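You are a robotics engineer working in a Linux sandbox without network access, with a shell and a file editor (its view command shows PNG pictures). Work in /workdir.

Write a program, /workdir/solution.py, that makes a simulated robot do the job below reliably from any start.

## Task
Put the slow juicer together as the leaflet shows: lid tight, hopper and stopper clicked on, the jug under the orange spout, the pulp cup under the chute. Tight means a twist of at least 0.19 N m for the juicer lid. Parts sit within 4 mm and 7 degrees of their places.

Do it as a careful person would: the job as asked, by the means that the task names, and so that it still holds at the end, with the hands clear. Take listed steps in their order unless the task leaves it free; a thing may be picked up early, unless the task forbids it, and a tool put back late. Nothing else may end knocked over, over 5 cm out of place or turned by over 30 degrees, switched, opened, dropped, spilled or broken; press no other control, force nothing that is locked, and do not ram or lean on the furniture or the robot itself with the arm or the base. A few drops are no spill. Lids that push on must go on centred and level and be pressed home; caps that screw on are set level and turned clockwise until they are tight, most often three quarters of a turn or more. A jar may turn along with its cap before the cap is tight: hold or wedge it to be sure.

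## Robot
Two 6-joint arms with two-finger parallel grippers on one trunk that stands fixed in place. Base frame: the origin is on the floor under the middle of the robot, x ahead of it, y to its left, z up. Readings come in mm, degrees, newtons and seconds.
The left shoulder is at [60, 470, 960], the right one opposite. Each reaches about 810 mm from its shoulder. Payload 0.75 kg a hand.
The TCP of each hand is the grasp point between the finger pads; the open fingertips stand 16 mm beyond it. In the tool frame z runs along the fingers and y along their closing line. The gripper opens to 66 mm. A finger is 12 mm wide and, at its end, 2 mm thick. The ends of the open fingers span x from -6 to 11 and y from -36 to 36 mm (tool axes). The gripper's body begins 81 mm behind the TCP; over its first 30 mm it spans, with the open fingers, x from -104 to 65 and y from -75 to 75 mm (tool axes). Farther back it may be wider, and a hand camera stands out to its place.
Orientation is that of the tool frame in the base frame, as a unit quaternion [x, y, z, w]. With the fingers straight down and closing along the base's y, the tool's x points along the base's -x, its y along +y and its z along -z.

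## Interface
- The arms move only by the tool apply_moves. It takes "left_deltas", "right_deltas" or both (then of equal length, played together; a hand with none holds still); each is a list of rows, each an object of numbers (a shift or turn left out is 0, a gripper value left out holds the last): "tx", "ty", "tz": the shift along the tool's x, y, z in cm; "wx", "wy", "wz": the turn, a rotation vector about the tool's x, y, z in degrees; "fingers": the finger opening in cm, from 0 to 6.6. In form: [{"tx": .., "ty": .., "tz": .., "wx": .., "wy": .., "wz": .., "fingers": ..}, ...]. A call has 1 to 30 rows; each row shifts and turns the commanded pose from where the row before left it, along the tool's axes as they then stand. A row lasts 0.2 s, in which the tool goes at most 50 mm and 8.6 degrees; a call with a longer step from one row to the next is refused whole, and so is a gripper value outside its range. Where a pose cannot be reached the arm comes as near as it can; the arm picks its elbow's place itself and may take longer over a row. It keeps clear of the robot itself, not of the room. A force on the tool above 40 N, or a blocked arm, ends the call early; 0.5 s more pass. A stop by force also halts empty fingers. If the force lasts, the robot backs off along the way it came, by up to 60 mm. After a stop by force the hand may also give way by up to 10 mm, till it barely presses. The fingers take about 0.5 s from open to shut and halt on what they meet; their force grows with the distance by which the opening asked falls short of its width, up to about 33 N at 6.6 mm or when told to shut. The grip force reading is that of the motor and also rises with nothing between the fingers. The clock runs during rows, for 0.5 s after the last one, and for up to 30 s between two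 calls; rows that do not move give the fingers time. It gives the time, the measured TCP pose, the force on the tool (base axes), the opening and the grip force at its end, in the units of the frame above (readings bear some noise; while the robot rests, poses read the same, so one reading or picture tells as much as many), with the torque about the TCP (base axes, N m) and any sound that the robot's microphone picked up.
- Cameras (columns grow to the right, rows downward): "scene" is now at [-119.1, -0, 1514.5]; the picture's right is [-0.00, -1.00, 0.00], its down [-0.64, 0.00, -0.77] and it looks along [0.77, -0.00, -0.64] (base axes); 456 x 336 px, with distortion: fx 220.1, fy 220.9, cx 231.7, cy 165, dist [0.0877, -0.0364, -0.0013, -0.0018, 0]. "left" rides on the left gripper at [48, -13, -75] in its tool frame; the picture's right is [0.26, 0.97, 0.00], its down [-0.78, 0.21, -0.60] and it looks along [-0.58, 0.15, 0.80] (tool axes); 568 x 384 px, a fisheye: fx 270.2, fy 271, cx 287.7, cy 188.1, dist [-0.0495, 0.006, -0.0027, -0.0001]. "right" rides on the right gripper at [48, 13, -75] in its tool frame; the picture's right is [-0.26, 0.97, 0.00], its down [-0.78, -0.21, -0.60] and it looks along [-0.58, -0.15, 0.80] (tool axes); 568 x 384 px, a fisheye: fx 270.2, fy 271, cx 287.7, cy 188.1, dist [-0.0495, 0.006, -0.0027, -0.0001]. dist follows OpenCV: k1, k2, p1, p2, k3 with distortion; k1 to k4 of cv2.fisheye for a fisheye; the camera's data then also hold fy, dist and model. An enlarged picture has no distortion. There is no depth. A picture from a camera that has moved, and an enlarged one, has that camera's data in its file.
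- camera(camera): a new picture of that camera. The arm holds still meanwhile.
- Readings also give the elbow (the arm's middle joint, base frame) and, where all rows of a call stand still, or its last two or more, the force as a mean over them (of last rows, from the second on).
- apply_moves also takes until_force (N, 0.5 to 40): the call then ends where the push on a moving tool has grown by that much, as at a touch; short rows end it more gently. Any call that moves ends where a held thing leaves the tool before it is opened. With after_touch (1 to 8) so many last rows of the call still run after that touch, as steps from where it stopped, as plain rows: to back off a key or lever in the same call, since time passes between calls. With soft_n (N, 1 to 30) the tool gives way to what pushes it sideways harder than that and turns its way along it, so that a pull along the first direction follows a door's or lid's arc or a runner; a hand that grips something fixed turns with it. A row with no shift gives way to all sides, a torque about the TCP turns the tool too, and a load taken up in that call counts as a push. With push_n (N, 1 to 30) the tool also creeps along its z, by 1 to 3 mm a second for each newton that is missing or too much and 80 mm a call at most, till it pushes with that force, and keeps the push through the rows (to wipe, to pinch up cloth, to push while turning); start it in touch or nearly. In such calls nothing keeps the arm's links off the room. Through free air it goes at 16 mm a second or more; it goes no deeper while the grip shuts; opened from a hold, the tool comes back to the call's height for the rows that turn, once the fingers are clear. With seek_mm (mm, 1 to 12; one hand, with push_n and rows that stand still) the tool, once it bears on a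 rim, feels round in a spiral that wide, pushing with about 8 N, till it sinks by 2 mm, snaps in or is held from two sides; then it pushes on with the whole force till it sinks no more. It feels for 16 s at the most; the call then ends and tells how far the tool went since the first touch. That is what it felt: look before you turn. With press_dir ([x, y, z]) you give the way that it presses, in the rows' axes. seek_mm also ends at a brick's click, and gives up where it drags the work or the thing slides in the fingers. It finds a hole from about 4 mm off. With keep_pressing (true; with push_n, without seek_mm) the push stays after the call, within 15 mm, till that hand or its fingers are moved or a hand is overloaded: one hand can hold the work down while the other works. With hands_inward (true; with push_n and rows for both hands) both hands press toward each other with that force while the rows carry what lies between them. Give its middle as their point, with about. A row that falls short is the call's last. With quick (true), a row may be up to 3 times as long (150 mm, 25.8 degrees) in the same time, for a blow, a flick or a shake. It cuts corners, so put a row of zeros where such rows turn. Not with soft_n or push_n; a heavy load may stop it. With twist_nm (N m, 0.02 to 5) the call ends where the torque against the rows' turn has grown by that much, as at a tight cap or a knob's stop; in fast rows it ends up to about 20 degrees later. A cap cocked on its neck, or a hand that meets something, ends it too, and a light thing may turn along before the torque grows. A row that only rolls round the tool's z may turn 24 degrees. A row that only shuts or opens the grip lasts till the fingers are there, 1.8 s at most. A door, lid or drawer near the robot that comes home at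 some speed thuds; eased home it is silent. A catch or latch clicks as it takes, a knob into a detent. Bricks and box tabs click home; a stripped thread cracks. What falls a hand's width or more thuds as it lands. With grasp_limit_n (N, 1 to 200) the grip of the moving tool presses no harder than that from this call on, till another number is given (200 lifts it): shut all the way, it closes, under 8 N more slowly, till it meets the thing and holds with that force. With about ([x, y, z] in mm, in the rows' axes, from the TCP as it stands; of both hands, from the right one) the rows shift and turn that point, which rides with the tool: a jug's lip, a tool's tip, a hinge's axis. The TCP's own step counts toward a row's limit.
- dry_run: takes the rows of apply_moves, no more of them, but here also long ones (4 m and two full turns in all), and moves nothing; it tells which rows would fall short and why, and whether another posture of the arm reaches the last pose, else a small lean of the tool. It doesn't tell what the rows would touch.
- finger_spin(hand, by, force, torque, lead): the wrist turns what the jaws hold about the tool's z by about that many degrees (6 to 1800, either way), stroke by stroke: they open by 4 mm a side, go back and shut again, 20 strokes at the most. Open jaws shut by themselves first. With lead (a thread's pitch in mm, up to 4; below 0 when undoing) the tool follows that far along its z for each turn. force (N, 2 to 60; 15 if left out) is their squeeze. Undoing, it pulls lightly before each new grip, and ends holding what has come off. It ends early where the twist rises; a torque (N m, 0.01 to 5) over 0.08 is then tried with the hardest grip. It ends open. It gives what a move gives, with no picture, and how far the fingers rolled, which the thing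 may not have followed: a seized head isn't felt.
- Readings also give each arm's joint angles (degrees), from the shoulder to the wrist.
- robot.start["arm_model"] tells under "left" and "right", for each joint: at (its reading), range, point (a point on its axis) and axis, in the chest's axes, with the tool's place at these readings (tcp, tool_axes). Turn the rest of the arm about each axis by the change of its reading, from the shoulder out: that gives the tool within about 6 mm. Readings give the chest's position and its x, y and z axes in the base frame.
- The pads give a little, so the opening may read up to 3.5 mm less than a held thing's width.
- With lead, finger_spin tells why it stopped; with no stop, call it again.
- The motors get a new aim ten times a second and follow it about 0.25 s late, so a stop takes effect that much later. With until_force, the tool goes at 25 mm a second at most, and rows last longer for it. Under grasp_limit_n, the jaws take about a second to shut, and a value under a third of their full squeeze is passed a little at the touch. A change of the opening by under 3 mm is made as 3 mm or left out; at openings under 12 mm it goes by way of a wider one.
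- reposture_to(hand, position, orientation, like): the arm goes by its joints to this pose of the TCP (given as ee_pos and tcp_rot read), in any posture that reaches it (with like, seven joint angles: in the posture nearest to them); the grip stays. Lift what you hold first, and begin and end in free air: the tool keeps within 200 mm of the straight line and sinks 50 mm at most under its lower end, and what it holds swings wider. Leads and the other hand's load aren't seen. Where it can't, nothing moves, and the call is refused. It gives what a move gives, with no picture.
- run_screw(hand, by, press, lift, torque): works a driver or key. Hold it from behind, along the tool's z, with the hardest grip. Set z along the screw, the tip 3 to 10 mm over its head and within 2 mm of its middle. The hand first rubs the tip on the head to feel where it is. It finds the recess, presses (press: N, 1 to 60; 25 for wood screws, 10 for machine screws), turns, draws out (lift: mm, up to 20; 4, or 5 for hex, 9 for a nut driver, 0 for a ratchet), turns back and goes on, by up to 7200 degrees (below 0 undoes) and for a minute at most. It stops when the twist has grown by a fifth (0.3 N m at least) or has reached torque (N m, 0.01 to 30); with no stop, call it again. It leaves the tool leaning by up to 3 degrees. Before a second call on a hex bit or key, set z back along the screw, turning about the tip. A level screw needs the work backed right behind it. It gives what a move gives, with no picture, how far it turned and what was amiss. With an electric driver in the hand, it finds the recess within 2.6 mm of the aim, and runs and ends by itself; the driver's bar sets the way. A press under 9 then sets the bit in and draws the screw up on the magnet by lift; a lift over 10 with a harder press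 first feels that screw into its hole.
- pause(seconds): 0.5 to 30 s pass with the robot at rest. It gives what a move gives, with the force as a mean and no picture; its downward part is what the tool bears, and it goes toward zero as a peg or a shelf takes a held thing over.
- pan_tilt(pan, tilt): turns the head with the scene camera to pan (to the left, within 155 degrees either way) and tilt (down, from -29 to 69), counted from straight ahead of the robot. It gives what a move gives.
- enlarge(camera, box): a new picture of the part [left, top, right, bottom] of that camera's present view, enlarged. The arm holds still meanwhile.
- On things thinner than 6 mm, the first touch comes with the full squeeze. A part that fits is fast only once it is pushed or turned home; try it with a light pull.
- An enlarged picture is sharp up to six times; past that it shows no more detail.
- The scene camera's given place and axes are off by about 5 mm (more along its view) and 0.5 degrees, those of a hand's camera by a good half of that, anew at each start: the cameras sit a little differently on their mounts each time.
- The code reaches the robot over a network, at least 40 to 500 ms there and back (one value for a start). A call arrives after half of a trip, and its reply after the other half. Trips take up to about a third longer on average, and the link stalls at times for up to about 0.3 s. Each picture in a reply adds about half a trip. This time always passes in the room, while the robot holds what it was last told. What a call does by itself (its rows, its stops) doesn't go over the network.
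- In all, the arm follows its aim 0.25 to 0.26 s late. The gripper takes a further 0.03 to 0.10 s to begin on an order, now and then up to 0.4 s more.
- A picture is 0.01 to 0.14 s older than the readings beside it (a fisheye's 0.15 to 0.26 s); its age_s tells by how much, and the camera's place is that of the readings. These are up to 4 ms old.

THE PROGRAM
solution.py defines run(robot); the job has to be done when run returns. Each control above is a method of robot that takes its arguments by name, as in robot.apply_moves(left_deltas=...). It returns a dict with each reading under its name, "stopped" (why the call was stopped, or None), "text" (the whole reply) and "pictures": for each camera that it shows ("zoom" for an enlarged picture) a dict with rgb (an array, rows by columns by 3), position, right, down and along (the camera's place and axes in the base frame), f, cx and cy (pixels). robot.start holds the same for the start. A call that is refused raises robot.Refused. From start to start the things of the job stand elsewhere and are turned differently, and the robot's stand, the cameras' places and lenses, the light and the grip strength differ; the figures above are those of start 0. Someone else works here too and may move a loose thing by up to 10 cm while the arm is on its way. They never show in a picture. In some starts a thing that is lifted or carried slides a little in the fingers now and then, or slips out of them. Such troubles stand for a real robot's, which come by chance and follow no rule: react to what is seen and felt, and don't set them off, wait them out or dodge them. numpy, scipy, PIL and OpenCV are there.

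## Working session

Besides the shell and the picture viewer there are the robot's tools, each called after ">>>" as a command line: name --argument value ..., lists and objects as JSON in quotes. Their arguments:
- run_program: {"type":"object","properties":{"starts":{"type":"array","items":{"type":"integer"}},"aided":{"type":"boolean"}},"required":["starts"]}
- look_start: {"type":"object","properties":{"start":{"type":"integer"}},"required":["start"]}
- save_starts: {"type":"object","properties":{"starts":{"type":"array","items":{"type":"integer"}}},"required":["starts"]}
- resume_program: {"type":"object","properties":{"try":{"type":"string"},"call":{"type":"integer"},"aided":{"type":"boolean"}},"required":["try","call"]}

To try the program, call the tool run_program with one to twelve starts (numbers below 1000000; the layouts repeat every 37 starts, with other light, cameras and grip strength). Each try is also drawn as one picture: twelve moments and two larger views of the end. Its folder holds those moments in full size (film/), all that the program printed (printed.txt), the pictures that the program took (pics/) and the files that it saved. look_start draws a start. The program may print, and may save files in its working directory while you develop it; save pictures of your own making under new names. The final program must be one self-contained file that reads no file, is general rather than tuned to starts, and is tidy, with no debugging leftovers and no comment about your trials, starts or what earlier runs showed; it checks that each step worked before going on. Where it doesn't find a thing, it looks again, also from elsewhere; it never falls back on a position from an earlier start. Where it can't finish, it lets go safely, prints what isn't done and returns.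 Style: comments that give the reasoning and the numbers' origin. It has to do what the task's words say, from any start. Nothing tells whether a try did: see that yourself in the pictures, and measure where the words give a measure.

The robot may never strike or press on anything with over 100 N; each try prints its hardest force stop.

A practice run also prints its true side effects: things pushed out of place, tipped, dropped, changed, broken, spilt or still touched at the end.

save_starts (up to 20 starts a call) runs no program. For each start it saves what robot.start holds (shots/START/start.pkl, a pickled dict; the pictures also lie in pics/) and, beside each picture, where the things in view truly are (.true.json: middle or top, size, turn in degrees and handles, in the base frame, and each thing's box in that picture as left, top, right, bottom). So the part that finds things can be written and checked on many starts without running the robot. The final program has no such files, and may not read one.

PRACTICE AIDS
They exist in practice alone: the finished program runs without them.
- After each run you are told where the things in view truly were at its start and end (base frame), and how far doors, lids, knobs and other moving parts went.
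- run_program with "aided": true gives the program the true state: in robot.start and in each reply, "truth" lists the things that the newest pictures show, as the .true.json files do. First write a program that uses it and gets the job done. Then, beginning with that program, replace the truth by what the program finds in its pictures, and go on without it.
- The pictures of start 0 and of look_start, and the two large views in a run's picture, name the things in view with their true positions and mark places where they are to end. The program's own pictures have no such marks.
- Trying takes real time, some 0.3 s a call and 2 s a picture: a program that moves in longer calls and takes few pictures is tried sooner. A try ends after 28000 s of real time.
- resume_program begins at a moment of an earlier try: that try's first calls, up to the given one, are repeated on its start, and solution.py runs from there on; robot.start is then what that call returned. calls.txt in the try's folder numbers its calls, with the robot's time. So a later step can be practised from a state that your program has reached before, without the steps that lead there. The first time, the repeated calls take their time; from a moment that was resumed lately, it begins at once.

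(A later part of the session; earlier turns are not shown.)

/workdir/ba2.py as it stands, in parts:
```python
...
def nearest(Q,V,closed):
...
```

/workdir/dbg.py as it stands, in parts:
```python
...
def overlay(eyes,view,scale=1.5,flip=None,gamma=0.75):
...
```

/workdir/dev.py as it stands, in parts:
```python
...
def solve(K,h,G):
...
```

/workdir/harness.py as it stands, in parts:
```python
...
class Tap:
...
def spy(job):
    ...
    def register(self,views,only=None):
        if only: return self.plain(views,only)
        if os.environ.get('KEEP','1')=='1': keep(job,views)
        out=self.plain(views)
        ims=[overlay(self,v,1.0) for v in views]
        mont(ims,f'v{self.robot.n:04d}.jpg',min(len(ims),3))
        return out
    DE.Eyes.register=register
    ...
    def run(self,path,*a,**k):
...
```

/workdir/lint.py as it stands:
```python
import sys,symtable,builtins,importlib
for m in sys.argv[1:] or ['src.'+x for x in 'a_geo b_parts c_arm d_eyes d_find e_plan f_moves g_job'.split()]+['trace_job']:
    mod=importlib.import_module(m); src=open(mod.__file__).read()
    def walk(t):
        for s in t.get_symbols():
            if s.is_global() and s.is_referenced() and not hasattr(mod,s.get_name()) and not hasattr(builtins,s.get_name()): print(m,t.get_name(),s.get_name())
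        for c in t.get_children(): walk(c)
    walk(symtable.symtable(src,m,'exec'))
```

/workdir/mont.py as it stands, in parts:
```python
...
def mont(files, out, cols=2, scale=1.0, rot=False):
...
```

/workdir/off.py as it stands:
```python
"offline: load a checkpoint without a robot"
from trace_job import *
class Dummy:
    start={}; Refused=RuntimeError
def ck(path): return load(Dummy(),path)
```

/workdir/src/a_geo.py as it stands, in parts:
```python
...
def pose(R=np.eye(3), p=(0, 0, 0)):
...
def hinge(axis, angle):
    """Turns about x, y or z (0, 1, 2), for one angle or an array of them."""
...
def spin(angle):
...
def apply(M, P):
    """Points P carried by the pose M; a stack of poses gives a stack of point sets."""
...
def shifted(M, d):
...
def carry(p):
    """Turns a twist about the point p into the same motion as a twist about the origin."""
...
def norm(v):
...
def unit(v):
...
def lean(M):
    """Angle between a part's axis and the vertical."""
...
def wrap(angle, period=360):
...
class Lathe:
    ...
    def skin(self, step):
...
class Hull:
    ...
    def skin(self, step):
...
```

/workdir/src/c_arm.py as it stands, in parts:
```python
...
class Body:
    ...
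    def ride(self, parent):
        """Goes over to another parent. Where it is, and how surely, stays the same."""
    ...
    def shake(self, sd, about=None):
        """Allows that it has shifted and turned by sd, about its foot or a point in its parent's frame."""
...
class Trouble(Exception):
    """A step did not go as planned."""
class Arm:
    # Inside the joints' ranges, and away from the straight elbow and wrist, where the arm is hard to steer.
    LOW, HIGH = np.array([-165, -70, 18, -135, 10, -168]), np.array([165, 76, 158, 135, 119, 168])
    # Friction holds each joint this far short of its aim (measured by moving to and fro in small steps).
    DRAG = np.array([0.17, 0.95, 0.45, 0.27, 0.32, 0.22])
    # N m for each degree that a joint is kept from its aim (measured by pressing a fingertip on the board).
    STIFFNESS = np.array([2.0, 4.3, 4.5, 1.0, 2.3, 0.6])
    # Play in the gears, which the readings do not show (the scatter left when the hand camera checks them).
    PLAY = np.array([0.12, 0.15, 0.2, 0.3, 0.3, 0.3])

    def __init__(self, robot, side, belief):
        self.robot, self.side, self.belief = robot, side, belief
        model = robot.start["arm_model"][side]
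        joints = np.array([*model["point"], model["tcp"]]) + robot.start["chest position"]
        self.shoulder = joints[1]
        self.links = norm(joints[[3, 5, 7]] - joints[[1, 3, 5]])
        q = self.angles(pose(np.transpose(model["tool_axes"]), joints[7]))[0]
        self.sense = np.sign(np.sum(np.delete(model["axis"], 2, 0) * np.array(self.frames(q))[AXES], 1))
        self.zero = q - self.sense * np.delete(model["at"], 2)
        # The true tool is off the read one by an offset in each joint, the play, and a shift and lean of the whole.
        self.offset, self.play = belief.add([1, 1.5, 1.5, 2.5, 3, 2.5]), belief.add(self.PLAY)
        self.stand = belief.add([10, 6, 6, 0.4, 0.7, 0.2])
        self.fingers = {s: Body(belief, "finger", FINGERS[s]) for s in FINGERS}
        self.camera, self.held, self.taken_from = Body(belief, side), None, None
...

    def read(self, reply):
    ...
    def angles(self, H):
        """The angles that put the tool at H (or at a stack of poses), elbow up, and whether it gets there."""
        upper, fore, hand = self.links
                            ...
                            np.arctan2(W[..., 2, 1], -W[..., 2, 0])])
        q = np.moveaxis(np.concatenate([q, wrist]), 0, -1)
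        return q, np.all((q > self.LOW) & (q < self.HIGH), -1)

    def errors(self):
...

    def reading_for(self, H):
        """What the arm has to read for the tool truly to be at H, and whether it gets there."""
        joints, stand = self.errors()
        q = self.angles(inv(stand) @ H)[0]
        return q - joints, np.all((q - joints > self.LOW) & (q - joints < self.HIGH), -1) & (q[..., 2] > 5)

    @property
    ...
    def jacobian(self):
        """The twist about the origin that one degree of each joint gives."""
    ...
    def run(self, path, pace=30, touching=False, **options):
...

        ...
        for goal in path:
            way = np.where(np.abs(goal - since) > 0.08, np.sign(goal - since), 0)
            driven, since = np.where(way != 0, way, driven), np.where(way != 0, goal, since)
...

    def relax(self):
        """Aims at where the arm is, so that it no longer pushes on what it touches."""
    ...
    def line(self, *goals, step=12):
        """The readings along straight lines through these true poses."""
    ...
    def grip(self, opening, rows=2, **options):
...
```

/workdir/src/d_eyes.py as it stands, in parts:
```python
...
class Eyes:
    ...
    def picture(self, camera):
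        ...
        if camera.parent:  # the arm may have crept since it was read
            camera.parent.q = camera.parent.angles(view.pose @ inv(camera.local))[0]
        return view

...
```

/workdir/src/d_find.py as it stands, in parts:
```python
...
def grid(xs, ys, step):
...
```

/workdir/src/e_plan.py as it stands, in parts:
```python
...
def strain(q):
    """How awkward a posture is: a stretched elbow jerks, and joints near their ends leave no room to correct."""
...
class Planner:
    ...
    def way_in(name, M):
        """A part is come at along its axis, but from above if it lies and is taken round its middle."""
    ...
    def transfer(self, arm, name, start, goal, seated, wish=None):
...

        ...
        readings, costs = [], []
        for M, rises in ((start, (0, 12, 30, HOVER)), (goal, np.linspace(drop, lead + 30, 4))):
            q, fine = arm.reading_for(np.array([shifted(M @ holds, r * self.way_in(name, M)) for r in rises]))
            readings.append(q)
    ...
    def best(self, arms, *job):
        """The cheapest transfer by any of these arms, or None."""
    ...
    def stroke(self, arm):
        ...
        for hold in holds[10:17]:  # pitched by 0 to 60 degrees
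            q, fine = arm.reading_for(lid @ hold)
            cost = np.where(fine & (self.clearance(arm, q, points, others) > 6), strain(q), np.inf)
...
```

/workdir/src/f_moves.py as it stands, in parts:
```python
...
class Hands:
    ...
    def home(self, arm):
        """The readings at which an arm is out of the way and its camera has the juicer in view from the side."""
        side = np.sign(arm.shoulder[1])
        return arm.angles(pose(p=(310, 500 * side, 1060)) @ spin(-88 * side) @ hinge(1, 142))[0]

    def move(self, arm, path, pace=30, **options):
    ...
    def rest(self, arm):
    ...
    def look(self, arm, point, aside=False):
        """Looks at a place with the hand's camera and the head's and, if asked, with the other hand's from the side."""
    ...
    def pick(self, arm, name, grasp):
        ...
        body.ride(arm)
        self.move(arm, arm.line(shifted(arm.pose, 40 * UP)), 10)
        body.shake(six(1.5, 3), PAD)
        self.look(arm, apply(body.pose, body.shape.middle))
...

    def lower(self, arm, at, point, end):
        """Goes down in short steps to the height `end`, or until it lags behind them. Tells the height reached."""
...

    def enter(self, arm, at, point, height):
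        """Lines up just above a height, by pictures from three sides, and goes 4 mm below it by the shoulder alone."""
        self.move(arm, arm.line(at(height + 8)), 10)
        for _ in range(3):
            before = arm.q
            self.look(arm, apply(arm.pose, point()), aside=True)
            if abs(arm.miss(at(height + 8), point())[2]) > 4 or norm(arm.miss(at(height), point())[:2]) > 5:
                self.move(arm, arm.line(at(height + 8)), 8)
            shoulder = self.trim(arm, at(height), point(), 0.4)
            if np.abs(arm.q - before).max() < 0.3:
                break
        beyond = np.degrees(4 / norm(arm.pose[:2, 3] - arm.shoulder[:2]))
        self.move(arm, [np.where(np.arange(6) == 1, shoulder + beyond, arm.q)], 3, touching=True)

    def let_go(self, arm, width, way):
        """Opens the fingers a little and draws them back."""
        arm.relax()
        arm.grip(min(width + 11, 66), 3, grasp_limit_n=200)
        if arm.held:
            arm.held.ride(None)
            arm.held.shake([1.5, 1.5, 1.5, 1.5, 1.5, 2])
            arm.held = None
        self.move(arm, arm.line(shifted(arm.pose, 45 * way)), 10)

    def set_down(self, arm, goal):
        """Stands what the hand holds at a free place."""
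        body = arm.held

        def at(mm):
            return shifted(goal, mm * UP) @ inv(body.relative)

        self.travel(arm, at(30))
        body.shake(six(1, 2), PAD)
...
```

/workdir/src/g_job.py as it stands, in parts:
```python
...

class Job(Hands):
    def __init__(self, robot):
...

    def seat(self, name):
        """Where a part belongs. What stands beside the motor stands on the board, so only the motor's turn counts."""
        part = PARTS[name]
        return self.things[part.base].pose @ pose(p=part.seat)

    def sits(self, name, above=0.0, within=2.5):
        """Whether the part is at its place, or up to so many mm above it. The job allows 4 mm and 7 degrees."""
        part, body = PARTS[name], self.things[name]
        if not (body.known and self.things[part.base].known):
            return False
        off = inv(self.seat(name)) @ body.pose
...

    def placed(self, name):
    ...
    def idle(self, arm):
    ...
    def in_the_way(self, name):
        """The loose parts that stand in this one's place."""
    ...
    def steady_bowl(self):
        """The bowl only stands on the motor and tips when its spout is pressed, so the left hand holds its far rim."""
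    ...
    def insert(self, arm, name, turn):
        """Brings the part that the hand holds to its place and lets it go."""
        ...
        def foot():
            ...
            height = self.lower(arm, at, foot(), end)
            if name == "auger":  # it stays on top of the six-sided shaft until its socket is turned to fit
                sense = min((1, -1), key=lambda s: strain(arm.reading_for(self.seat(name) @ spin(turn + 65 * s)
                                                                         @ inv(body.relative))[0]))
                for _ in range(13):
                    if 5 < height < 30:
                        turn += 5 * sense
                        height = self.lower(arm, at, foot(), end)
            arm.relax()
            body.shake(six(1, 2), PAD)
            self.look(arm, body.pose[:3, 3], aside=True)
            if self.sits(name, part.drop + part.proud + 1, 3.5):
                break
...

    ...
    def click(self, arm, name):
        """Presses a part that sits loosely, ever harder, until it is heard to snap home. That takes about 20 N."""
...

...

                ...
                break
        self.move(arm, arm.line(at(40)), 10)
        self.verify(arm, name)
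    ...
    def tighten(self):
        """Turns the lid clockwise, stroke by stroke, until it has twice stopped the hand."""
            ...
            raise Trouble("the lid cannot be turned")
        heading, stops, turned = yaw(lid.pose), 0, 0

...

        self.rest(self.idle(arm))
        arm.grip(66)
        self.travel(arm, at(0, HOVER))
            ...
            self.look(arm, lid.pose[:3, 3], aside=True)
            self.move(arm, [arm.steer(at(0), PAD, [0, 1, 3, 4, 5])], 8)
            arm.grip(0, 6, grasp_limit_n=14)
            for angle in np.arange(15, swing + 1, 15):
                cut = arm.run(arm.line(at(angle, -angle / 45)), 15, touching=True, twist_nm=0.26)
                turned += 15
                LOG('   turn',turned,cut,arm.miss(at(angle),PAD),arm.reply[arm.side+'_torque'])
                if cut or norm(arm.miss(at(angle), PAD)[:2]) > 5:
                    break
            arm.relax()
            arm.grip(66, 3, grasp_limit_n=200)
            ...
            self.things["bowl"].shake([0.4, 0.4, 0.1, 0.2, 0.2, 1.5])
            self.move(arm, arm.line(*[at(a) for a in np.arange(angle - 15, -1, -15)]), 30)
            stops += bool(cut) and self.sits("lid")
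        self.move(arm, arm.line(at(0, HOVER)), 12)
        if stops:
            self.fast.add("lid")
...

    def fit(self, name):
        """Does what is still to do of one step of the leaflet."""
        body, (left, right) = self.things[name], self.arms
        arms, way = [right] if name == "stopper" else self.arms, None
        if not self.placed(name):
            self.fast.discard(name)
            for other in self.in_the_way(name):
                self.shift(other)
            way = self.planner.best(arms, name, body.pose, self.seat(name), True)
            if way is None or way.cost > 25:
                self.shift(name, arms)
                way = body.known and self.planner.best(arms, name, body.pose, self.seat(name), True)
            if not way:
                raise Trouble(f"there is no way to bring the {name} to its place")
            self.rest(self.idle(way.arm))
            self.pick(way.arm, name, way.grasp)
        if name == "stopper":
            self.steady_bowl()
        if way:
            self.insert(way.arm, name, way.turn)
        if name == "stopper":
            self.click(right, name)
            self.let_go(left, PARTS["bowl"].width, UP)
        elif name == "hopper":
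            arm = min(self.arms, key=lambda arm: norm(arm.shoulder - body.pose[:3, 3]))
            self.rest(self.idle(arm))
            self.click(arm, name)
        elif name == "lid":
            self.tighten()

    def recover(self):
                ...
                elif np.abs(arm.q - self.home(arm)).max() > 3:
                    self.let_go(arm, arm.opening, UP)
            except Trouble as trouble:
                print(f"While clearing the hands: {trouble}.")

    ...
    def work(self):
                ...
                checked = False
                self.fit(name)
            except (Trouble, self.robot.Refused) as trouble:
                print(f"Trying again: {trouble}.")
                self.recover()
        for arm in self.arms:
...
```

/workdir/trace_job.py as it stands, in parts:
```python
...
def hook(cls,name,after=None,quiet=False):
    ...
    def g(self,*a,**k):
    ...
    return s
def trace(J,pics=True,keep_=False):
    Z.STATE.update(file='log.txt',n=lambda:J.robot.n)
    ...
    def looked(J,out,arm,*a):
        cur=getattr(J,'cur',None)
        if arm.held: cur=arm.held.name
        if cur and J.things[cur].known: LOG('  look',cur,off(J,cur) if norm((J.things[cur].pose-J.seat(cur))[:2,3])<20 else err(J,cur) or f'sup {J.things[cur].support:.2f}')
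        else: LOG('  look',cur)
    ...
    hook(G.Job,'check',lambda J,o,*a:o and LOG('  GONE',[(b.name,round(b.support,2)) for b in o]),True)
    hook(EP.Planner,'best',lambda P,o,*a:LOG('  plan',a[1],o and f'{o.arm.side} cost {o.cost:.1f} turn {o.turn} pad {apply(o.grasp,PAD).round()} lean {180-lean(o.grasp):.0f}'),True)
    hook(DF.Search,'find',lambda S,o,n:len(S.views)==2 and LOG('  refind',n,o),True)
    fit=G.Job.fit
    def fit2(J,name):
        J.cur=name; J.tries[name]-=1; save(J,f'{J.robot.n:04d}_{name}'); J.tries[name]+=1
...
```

```bash
cd /workdir; python3 -c "
import numpy as np
np.set_printoptions(precision=2,suppress=True,linewidth=200)
d=np.loadtxt('runs/032_start1/sends.txt'); d=d[(d[:,0]>=33)&(d[:,0]<=60)]
print(np.c_[d[:,0],d[:,3],d[:,10:16],d[:,10:16]-d[:,4:10]])
d=np.loadtxt('runs/032_start1/runs.txt',usecols=[0]+list(range(2,39))); d=d[(d[:,0]>=33)&(d[:,0]<=60)]
print(np.c_[d[:,0],d[:,14:20]-d[:,2:8],d[:,20:26]-d[:,2:8]]); print(d[-1,26:])"
```

```text
[[  34.      8.    -35.9    51.93   57.35   15.5    90.23 -138.85   -0.01    0.86   -0.53    0.23    0.3    -0.19]
 [  38.      5.    -35.88   51.94   57.25   15.03   90.14 -138.65    0.01    0.87   -0.62    0.07    0.33    0.02]
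 [  39.      5.    -35.85   51.94   57.27   15.13   89.56 -138.55    0.04    0.87   -0.6     0.18    0.16    0.07]
 [  40.      5.    -35.92   51.95   57.23   15.     89.81 -138.85   -0.03    0.88   -0.64    0.07    0.37   -0.16]
 [  41.      5.    -35.7    51.92   57.23   14.91   89.52 -138.75    0.13    0.84   -0.65   -0.02    0.11   -0.05]
 [  45.      5.    -35.74   51.87   57.73   14.99   90.09 -138.75    0.09    0.92   -0.24    0.06    0.01   -0.05]
 [  46.      5.    -35.74   51.86   57.7    14.99   89.27 -139.05    0.09    0.91   -0.28    0.06    0.07   -0.16]
 [  47.      5.    -35.74   51.82   57.78   15.     89.17 -139.05    0.09    0.87   -0.2     0.07   -0.03   -0.16]
 [  48.      5.    -35.72   51.85   57.5    15.     89.88 -138.85    0.11    0.9    -0.47    0.07    0.7     0.04]
 [  49.      5.    -35.77   51.83   57.6    15.12   89.19 -138.95    0.06    0.88   -0.37    0.19    0.05   -0.12]
 [  53.      5.    -35.73   51.83   57.58   14.7    90.28 -138.55    0.1     0.87   -0.19   -0.23    0.18    0.04]
 [  54.      5.    -35.73   51.81   57.51   15.3    89.61 -138.85    0.1     0.85   -0.26    0.26    0.36   -0.04]
 [  55.      5.    -35.71   51.79   57.57   14.91   89.18 -138.85    0.12    0.83   -0.2    -0.03   -0.07   -0.04]
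 [  56.      5.    -35.73   51.83   57.45   15.21   89.75 -138.85    0.1     0.87   -0.32    0.24    0.39   -0.04]
 [  57.      5.    -35.72   51.75   57.51   14.8    89.29 -138.95    0.11    0.79   -0.26   -0.09   -0.04   -0.14]
 [  58.      5.    -35.73   52.73   57.45   15.01   89.45 -138.95    0.1    -0.43   -0.32    0.12    0.12   -0.14]
 [  59.      2.    -35.71   52.62   57.61   15.11   89.2  -138.95    0.12   -0.53   -0.95    0.21    0.66    0.25]
 [  60.      1.    -35.78   52.7    57.57   15.22   89.28 -138.95    0.01    0.97   -0.36    0.15    0.19   -0.04]]
[[34.    0.05  1.09  2.49  0.14 -3.16 -0.58  0.02  1.    2.64  0.4  -3.06 -0.7 ]
 [38.    0.07  0.    0.   -0.37 -0.26  0.06  0.03 -0.29  0.4  -0.4  -0.18  0.13]
 [39.    0.07  0.    0.   -0.01 -0.45 -0.09  0.03  0.    0.02  0.11 -0.58  0.1 ]
 [40.    0.05  0.    0.   -0.12  0.11 -0.18 -0.06  0.01 -0.04 -0.13  0.25 -0.3 ]
 [41.    0.1   0.    0.    0.02 -0.1   0.08  0.22 -0.03 -0.01 -0.09 -0.29  0.1 ]
 [45.   -0.05 -0.35  0.6   0.08  0.58 -0.05  0.01 -0.33  0.95  0.04  0.39 -0.01]
 [46.   -0.04  0.    0.    0.04 -0.78 -0.23  0.   -0.01 -0.04  0.01 -0.82 -0.3 ]
 [47.   -0.04  0.    0.    0.04  0.08  0.05 -0.   -0.04  0.08  0.   -0.1   0.  ]
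 [48.   -0.04  0.    0.    0.04  0.1   0.03  0.02  0.03 -0.28  0.01  0.7   0.2 ]
 [49.   -0.06  0.    0.    0.01 -0.36 -0.11 -0.05 -0.02  0.1   0.12 -0.69 -0.1 ]
 [53.   -0.05 -0.28  0.27 -0.09  0.99  0.18  0.01 -0.32  0.51 -0.4   0.94  0.34]
 [54.   -0.02  0.    0.    0.28 -0.82 -0.3   0.01 -0.02 -0.07  0.6  -0.66 -0.3 ]
 [55.   -0.07  0.    0.   -0.27 -0.08 -0.06  0.02 -0.02  0.05 -0.39 -0.43  0.  ]
 [56.   -0.06  0.    0.    0.08  0.29 -0.04 -0.02  0.04 -0.12  0.29  0.57  0.  ]
 [57.   -0.06  0.    0.   -0.18 -0.17 -0.06  0.01 -0.09  0.06 -0.4  -0.46 -0.1 ]
 [58.    0.    1.41  0.    0.    0.    0.   -0.01  0.98 -0.06  0.2   0.16  0.  ]
 [59.   -0.05 -0.01  0.5   0.02 -0.6  -0.11  0.02 -0.1   0.16  0.1  -0.25  0.  ]]
[ 0.08  0.39 -0.36  0.03 -0.04 -0.04  0.16  0.9   0.31  0.19  0.2   0.18]
```

```bash
cd /workdir; cat > tmp/fr.py <<'E'
import numpy as np,cv2,sys,glob
D=np.vstack([np.loadtxt(f,usecols=[0]+list(range(2,39))) for f in sys.argv[1:]])
D=D[D[:,1]==0]; q0,w0,g,q,bias,drag=[D[:,2+6*k:8+6*k] for k in range(6)]
small=np.abs(g-q0).max(1)<2.5
im=np.full((620,1260,3),255,np.uint8)
for j in range(6):
    ox,oy=210+420*(j%3),155+310*(j//3); s=120
    cv2.line(im,(ox-200,oy),(ox+200,oy),(200,)*3); cv2.line(im,(ox,oy-150),(ox,oy+150),(200,)*3); cv2.line(im,(ox-150,oy+150),(ox+150,oy-150),(200,)*3)
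    cv2.putText(im,f'j{j+1}',(ox-200,oy-130),0,.6,(0,0,0))
    for a,b in zip((g-q0)[small,j],(q-q0)[small,j]):
        if abs(a)<1.6 and abs(b)<1.25: cv2.circle(im,(int(ox+s*a),int(oy-s*b)),2,(200,0,0),-1)
    e=(q-g)[small,j]; m=np.abs((g-q0)[small,j])>0.08
    print(j+1,m.sum(),'err sd moved',e[m].std().round(2),'overshoot',(e*np.sign(g-q0)[small,j])[m].mean().round(2),'unmoved sd',e[~m].std().round(2))
cv2.imwrite('tmp/m.jpg',im)
E
python3 tmp/fr.py runs/032_start1/runs.txt
```

```text
1 26 err sd moved 0.09 overshoot -0.01 unmoved sd 0.07
2 27 err sd moved 0.14 overshoot -0.0 unmoved sd 0.08
3 12 err sd moved 0.31 overshoot 0.19 unmoved sd 0.17
4 69 err sd moved 0.22 overshoot 0.04 unmoved sd 0.16
5 85 err sd moved 0.22 overshoot 0.04 unmoved sd 0.12
6 62 err sd moved 0.18 overshoot 0.01 unmoved sd 0.14
```

View /workdir/tmp/m.jpg

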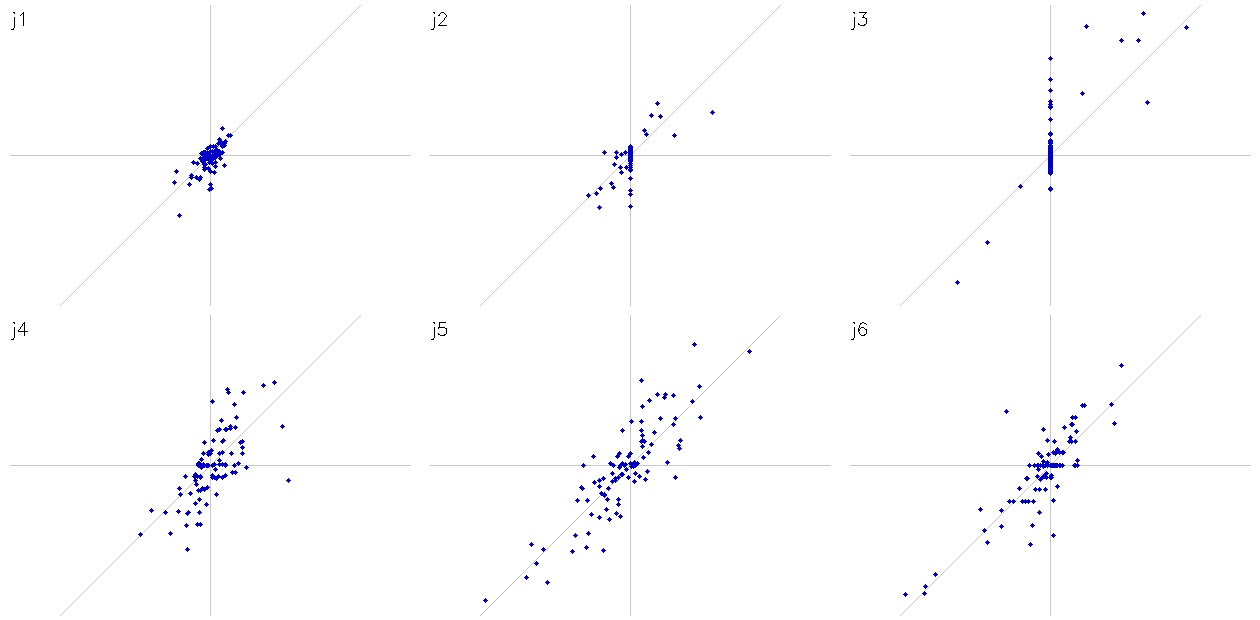

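```bash
cd /workdir; cat > ed.py <<'E'
def sub(path,*pairs):
    s=open('/workdir/src/'+path+'.py' if '.' not in path else path).read()
    for a,b in zip(pairs[::2],pairs[1::2]):
        assert s.count(a)==1,(s.count(a),a[:70])
        s=s.replace(a,b)
    open('/workdir/src/'+path+'.py' if '.' not in path else path,'w').write(s)
def redo(path,name,new):
    "replace the def of this name (method or function)"
    import re
    p='/workdir/src/'+path+'.py'; s=open(p).read()
    m=re.search(r'^( *)def '+name+r'\(',s,re.M); ind=m.group(1)
    e=re.compile(r'^(?: {0,%d})\S'%len(ind),re.M).search(s,s.index('\n',m.start())+1)
    end=e.start() if e else len(s); tail=s[m.start():end]; blank=tail[len(tail.rstrip('\n')):]
    s=s[:m.start()]+(new.strip('\n')+blank if new.strip() else '')+s[end:]
    open(p,'w').write(s)
E
python3 - <<'E'
from ed import *
redo('c_arm','steer','''
    def steer(self, H, point, caution):
        """The readings for a short step that brings a point of the tool to its place at H.

        A joint jerks whenever it moves, so beside the shoulder only those are used that gain more than their jerk
        (times `caution`) costs. The elbow jerks too much to be of use.
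        """
        slack = six(0.3, 1.5)
        J, miss = carry(-apply(self.pose, point)) @ self.jacobian() / slack[:, None], self.miss(H, point) / slack
        options = []
        for used in itertools.product((0, 1), [1], [0], (0, 1), (0, 1), (0, 1)):
            A = J * used
            step = np.linalg.solve(A.T @ A + np.eye(6) / 4 ** 2, A.T @ miss)
            options.append((np.sum((A @ step - miss) ** 2) + np.sum((caution * self.JERK * A) ** 2), step))
        return self.q + min(options, key=lambda option: option[0])[1]
''')
sub('c_arm','''    # N m for each''','''    # A joint comes to rest this far from where it is sent, since it sticks and slips (the scatter of small steps).
    JERK = np.array([0.09, 0.14, 0.35, 0.22, 0.22, 0.18])
    # N m for each''',
'np.abs(goal - since) > 0.08','np.abs(goal - since) > 0.05',
'''    def reading_for(self, H):
        """What the arm has to read for the tool truly to be at H, and whether it gets there."""
        joints, stand = self.errors()
        q = self.angles(inv(stand) @ H)[0]
        return q - joints, np.all((q - joints > self.LOW) & (q - joints < self.HIGH), -1) & (q[..., 2] > 5)
''','''    def reading_for(self, H, spare=0):
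        """What the arm has to read for the tool truly to be at H, and whether it gets there with degrees to spare."""
        joints, stand = self.errors()
        q = self.angles(inv(stand) @ H)
        inside = np.all((q - joints > self.LOW + spare * self.SPARE) & (q - joints < self.HIGH - spare), -1)
        return q - joints, inside & (q[..., 2] > 5)
'''.replace(' * self.SPARE',' * np.array([1, 1, 3, 1, 1, 1])'),
'''put the tool at H (or at a stack of poses), elbow up, and whether it gets there."""''','''put the tool at H (or at a stack of poses), elbow up."""''',
'''        q = np.moveaxis(np.concatenate([q, wrist]), 0, -1)
        return q, np.all((q > self.LOW) & (q < self.HIGH), -1)''','''        return np.moveaxis(np.concatenate([q, wrist]), 0, -1)''',
'joints[7]))[0]','joints[7]))',
'[-165, -70, 18, -135, 10, -168]','[-165, -70, 14, -135, 8, -170]','[165, 76, 158, 135, 119, 168]','[165, 76, 158, 135, 120, 170]')
sub('d_eyes','inv(camera.local))[0]','inv(camera.local))')
sub('f_moves','hinge(1, 142))[0]','hinge(1, 142))')
redo('f_moves','trim','''
    def trim(self, arm, H, point, caution):
        """Lines up a point of the tool so that a turn of the shoulder alone takes it to its place at H.

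        Tells the shoulder's angle for that, and whether the arm was moved.
        """
        for attempt in range(6):
            goal = arm.steer(H, point, caution + 0.1 * attempt)
            step = np.where(np.arange(6) == 1, arm.q, goal)
            if attempt == 5 or np.abs(step - arm.q).max() <= 0.05:
                return goal[1], attempt > 0
            self.move(arm, [step], 8)
''')
redo('f_moves','enter','''
    def enter(self, arm, at, point, height):
        """Lines up just above a height, by pictures from three sides, and goes 4 mm below it by the shoulder alone."""
        self.move(arm, arm.line(at(height + 8)), 10)
        for caution in (0.35, 0.6, 0.85):
            self.look(arm, apply(arm.pose, point()), aside=True)
            if abs(arm.miss(at(height + 8), point())[2]) > 4 or norm(arm.miss(at(height), point())[:2]) > 7:
                self.move(arm, arm.line(at(height + 8)), 8)
            shoulder, moved = self.trim(arm, at(height), point(), caution)
            if not moved:
                break
        beyond = np.degrees(4 / norm(arm.pose[:2, 3] - arm.shoulder[:2]))
        self.move(arm, [np.where(np.arange(6) == 1, shoulder + beyond, arm.q)], 3, touching=True)
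''')
redo('f_moves','let_go','''
    def let_go(self, arm, width, way):
        """Opens the fingers a little and draws them back."""
        if arm.held:
            arm.held.ride(None)
            arm.held.shake([1.5, 1.5, 1.5, 1.5, 1.5, 2])
            arm.held = None
        arm.relax()
        arm.grip(min(width + 11, 66), 3, grasp_limit_n=200)
        self.draw_back(arm, way)

    def draw_back(self, arm, way):
        """Goes 40 mm this way; at the end of its reach the arm also comes back a little."""
        for back in (0, 8, 20, 40):
            H = shifted(arm.pose, 40 * way + back * unit(arm.shoulder - arm.pose[:3, 3]))
            if arm.reading_for(H)[1]:
                return self.move(arm, arm.line(H), 10)
''')
sub('f_moves',"arm.steer(at(0), PAD, [0, 1, 3, 4, 5])","arm.steer(at(0), PAD, 0.8)",
"        self.move(arm, arm.line(shifted(arm.pose, 40 * UP)), 10)\n","        self.draw_back(arm, UP)\n")
sub('e_plan',"self.way_in(name, M)) for r in rises]))","self.way_in(name, M)) for r in rises]), 4)",
"np.linspace(drop, lead + 30, 4)","np.linspace(drop, max(lead + 30, 45), 4)",
"q, fine = arm.reading_for(lid @ hold)","q, fine = arm.reading_for(lid @ hold, 4)")
redo('e_plan','spots','''
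    def spots(self, name, arms, keep_free):
        """Free places on the board for a part, as poses; roomy ones that these arms reach with ease come first."""
        board, size = self.things["board"], np.abs(SHAPES[name].box[:, :2]).max()
        xs, ys = (board.shape.box[:, k] + [size + 8, -size - 7] for k in (0, 1))
        places = apply(board.pose, grid(xs, ys, 25) + board.shape.box[1] * UP)
        taken = [(b.shape, b.pose) for b in self.things.values() if b.known and b.name not in ("board", name)] + keep_free
        P = np.vstack([apply(M, shape.skin(12)) for shape, M in taken])
        room = norm(places[:, None, :2] - P[:, :2]).min(1) - size
        far = sum(np.maximum(norm(places[:, :2] - arm.shoulder[:2]) - 480, 0) ** 2 / 150 for arm in arms)
        order = np.argsort(far + 0.2 * norm(places - self.things[name].pose[:3, 3]) - 4 * np.minimum(room, 45))
        return [pose(p=places[k]) for k in order if room[k] > 14]
''')
redo('g_job','shift','''
    def arms_for(self, name):
        """The arms that may put a part in its place. The stopper needs the left one to hold the bowl."""
        return self.arms[1:] if name == "stopper" else self.arms

    def shift(self, name):
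        """Moves a part to a free spot from where it can be taken to its place."""
        body, seat, options = self.things[name], self.seat(name), []
        keep_free = [(SHAPES[other], self.seat(other)) for other in ("cup", "jug")]
        pair = nearest(self.arms, body.pose), nearest(self.arms_for(name), seat)
        for spot in self.planner.spots(name, pair, keep_free)[:60:2]:
            for turn in (0, 0.5, 1) if PARTS[name].period else (1,):
                goal = spot @ spin(turn * yaw(body.pose))
                second = self.planner.best(self.arms_for(name), name, goal, seat, True)
                first = second and self.planner.best(self.arms, name, body.pose, goal, False)
                if first:
                    options.append((first.cost + second.cost, first, goal))
            if len(options) > 7 or any(option[0] < 4 for option in options):
                break
        if not options:
            raise Trouble(f"there is no way to move the {name}")
        _, way, goal = min(options, key=lambda option: option[0])
        self.pick(way.arm, name, way.grasp)
        self.set_down(way.arm, goal @ spin(way.turn))
        self.rest(way.arm)
''')
sub('g_job','''class Job(Hands):''','''def nearest(arms, M):
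    return min(arms, key=lambda arm: norm(arm.shoulder - M[:3, 3]))


class Job(Hands):''',
'''    def seat(self, name):
        """Where a part belongs. What stands beside the motor stands on the board, so only the motor's turn counts."""
        part = PARTS[name]
        return self.things[part.base].pose @ pose(p=part.seat)
''','''    def seat(self, name):
        """Where a part belongs; while its base is not yet in place, where it will belong."""
        part = PARTS[name]
        base = self.things[part.base].pose if part.base == "motor" or self.sits(part.base, 8, 8) else self.seat(part.base)
        return base @ pose(p=part.seat)
''',
'''        if not (body.known and self.things[part.base].known):
            return False''','''        if not (body.known and self.things["motor"].known):
            return False''',
'''            if name == "auger":  # it stays on top of the six-sided shaft until its socket is turned to fit
                sense = min((1, -1), key=lambda s: strain(arm.reading_for(self.seat(name) @ spin(turn + 65 * s)
                                                                         @ inv(body.relative))[0]))
                for _ in range(13):
                    if 5 < height < 30:
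                        turn += 5 * sense
                        height = self.lower(arm, at, foot(), end)
''','''            # A part that catches on an edge is twisted free. The auger stays on top of its six-sided shaft
            # until its socket is turned to fit.
            sense = min((1, -1), key=lambda s: strain(arm.reading_for(self.seat(name) @ spin(turn + 65 * s)
                                                                     @ inv(body.relative))[0]))
            for twist in [5 * sense] * 13 if name == "auger" else (3, -6, 3):
                if part.drop + part.proud + 3.5 < height < 30:
                    turn += twist
                    height = self.lower(arm, at, foot(), end)
''',
"part.drop + part.proud + 1, 3.5)","part.drop + part.proud + 1, 3.5 if part.lead else 1.6 + 0.4 * attempt)",
"self.move(arm, arm.line(at(40)), 10)","self.draw_back(arm, UP)",
"arm.steer(at(0), PAD, [0, 1, 3, 4, 5])","arm.steer(at(0), PAD, 0.8)",
'''            arm.grip(0, 6, grasp_limit_n=14)
            for angle in np.arange(15, swing + 1, 15):
                cut = arm.run(arm.line(at(angle, -angle / 45)), 15, touching=True, twist_nm=0.26)
                turned += 15
                LOG('   turn',turned,cut,arm.miss(at(angle),PAD),arm.reply[arm.side+'_torque'])
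                if cut or norm(arm.miss(at(angle), PAD)[:2]) > 5:
                    break
''','''            arm.grip(0, 6, grasp_limit_n=squeeze)
            seated = self.sits("lid", within=1.2)
            cut = arm.run(arm.line(*[at(a, -a / 45) for a in np.arange(15, swing + 1, 15)], step=22), 25,
                          touching=True, twist_nm=0.24)
            angle = wrap(heading - yaw(arm.pose @ inv(hold)))
            turned += angle
            squeeze += 5 * (seated and not cut)
            LOG('   turn',round(turned),cut and cut[:60],arm.miss(at(angle),PAD),arm.reply[arm.side+'_torque'])
''',
"heading, stops, turned = yaw(lid.pose), 0, 0","heading, stops, turned, squeeze = yaw(lid.pose), 0, 0, 14",
"np.arange(angle - 15, -1, -15)]), 30)","np.linspace(angle, 0, 7)[1:]], step=25), 30)",
"        self.rest(self.idle(arm))\n        arm.grip(66)","        self.rest(self.idle(arm))\n        arm.grip(66)",
"self.move(arm, arm.line(at(0, HOVER)), 12)\n        if stops","self.draw_back(arm, UP)\n        if stops")
redo('g_job','fit','''
    def fit(self, name):
        """Does what is still to do of one step of the leaflet."""
        body, (left, right), way = self.things[name], self.arms, None
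        if not self.placed(name):
            self.fast.discard(name)
            for other in self.in_the_way(name):
                self.shift(other)
            way = self.planner.best(self.arms_for(name), name, body.pose, self.seat(name), True)
            if way is None or way.cost > 12:
                self.shift(name)
                way = body.known and self.planner.best(self.arms_for(name), name, body.pose, self.seat(name), True)
            if not way:
                raise Trouble(f"there is no way to bring the {name} to its place")
            self.pick(way.arm, name, way.grasp)
        if name == "stopper":
            self.steady_bowl()
        if way:
            self.insert(way.arm, name, way.turn)
        if name == "stopper":
            self.click(right, name)
            self.let_go(left, PARTS["bowl"].width, UP)
        elif name == "hopper":
            arm = nearest(self.arms, body.pose)
            self.rest(self.idle(arm))
            self.click(arm, name)
        elif name == "lid":
            self.tighten()
''')
sub('g_job','''                    self.let_go(arm, arm.opening, UP)
''','''                    self.let_go(arm, arm.opening, UP)
                self.rest(arm)
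''','''                self.fit(name)
''','''                self.fit(name)
                for arm in self.arms:
                    self.rest(arm)
''')
sub('harness.py',"        ims=[overlay(self,v,1.0) for v in views]\n        mont(ims,f'v{self.robot.n:04d}.jpg',min(len(ims),3))\n","")
sub('trace_job.py',"keep_=False","keep_=True",
"hook(EP.Planner,'best',lambda P,o,*a:LOG(","hook(EP.Planner,'best',lambda P,o,*a:Z.STATE['depth']==0 and LOG(",
"        cur=getattr(J,'cur',None)\n","        cur=getattr(J,'cur',None)\n        if getattr(J,'cur2',None): cur=J.cur2\n",
"    fit=G.Job.fit\n","""    shift=G.Job.shift
    def shift2(J,name):
        J.cur2=name
        try: shift(J,name)
        finally: J.cur2=None
    G.Job.shift=shift2
    fit=G.Job.fit
""")
E
python3 lint.py; cat > tmp/t.py <<'E'
import sys; sys.path.insert(0,'/workdir')
from off import *
for f,name in (('0265_stopper','stopper'),('0435_lid','lid'),('0069_jug','sieve')):
    J=ck(f'runs/032_start1/ck_{f}.pkl')
    for a in J.arms: a.q=J.home(a)
    J.pick=lambda arm,n,g:print(arm.side,180-lean(g)); J.set_down=lambda a,g:print(g[:3,3]); J.rest=lambda a:0
    t=time.time(); J.shift(name); print(time.time()-t)
E
python3 tmp/t.py
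```

```text
src.b_parts top side
src.b_parts top x
src.b_parts top z
src.b_parts top y
left 20.0
[345.21 -58.37 756.54]
0.6396467685699463
right 30.0
[ 397.73 -130.9   756.51]
0.14096736907958984
right 10.000000000000028
[ 375.47 -102.68  756.7 ]
0.11522889137268066
```

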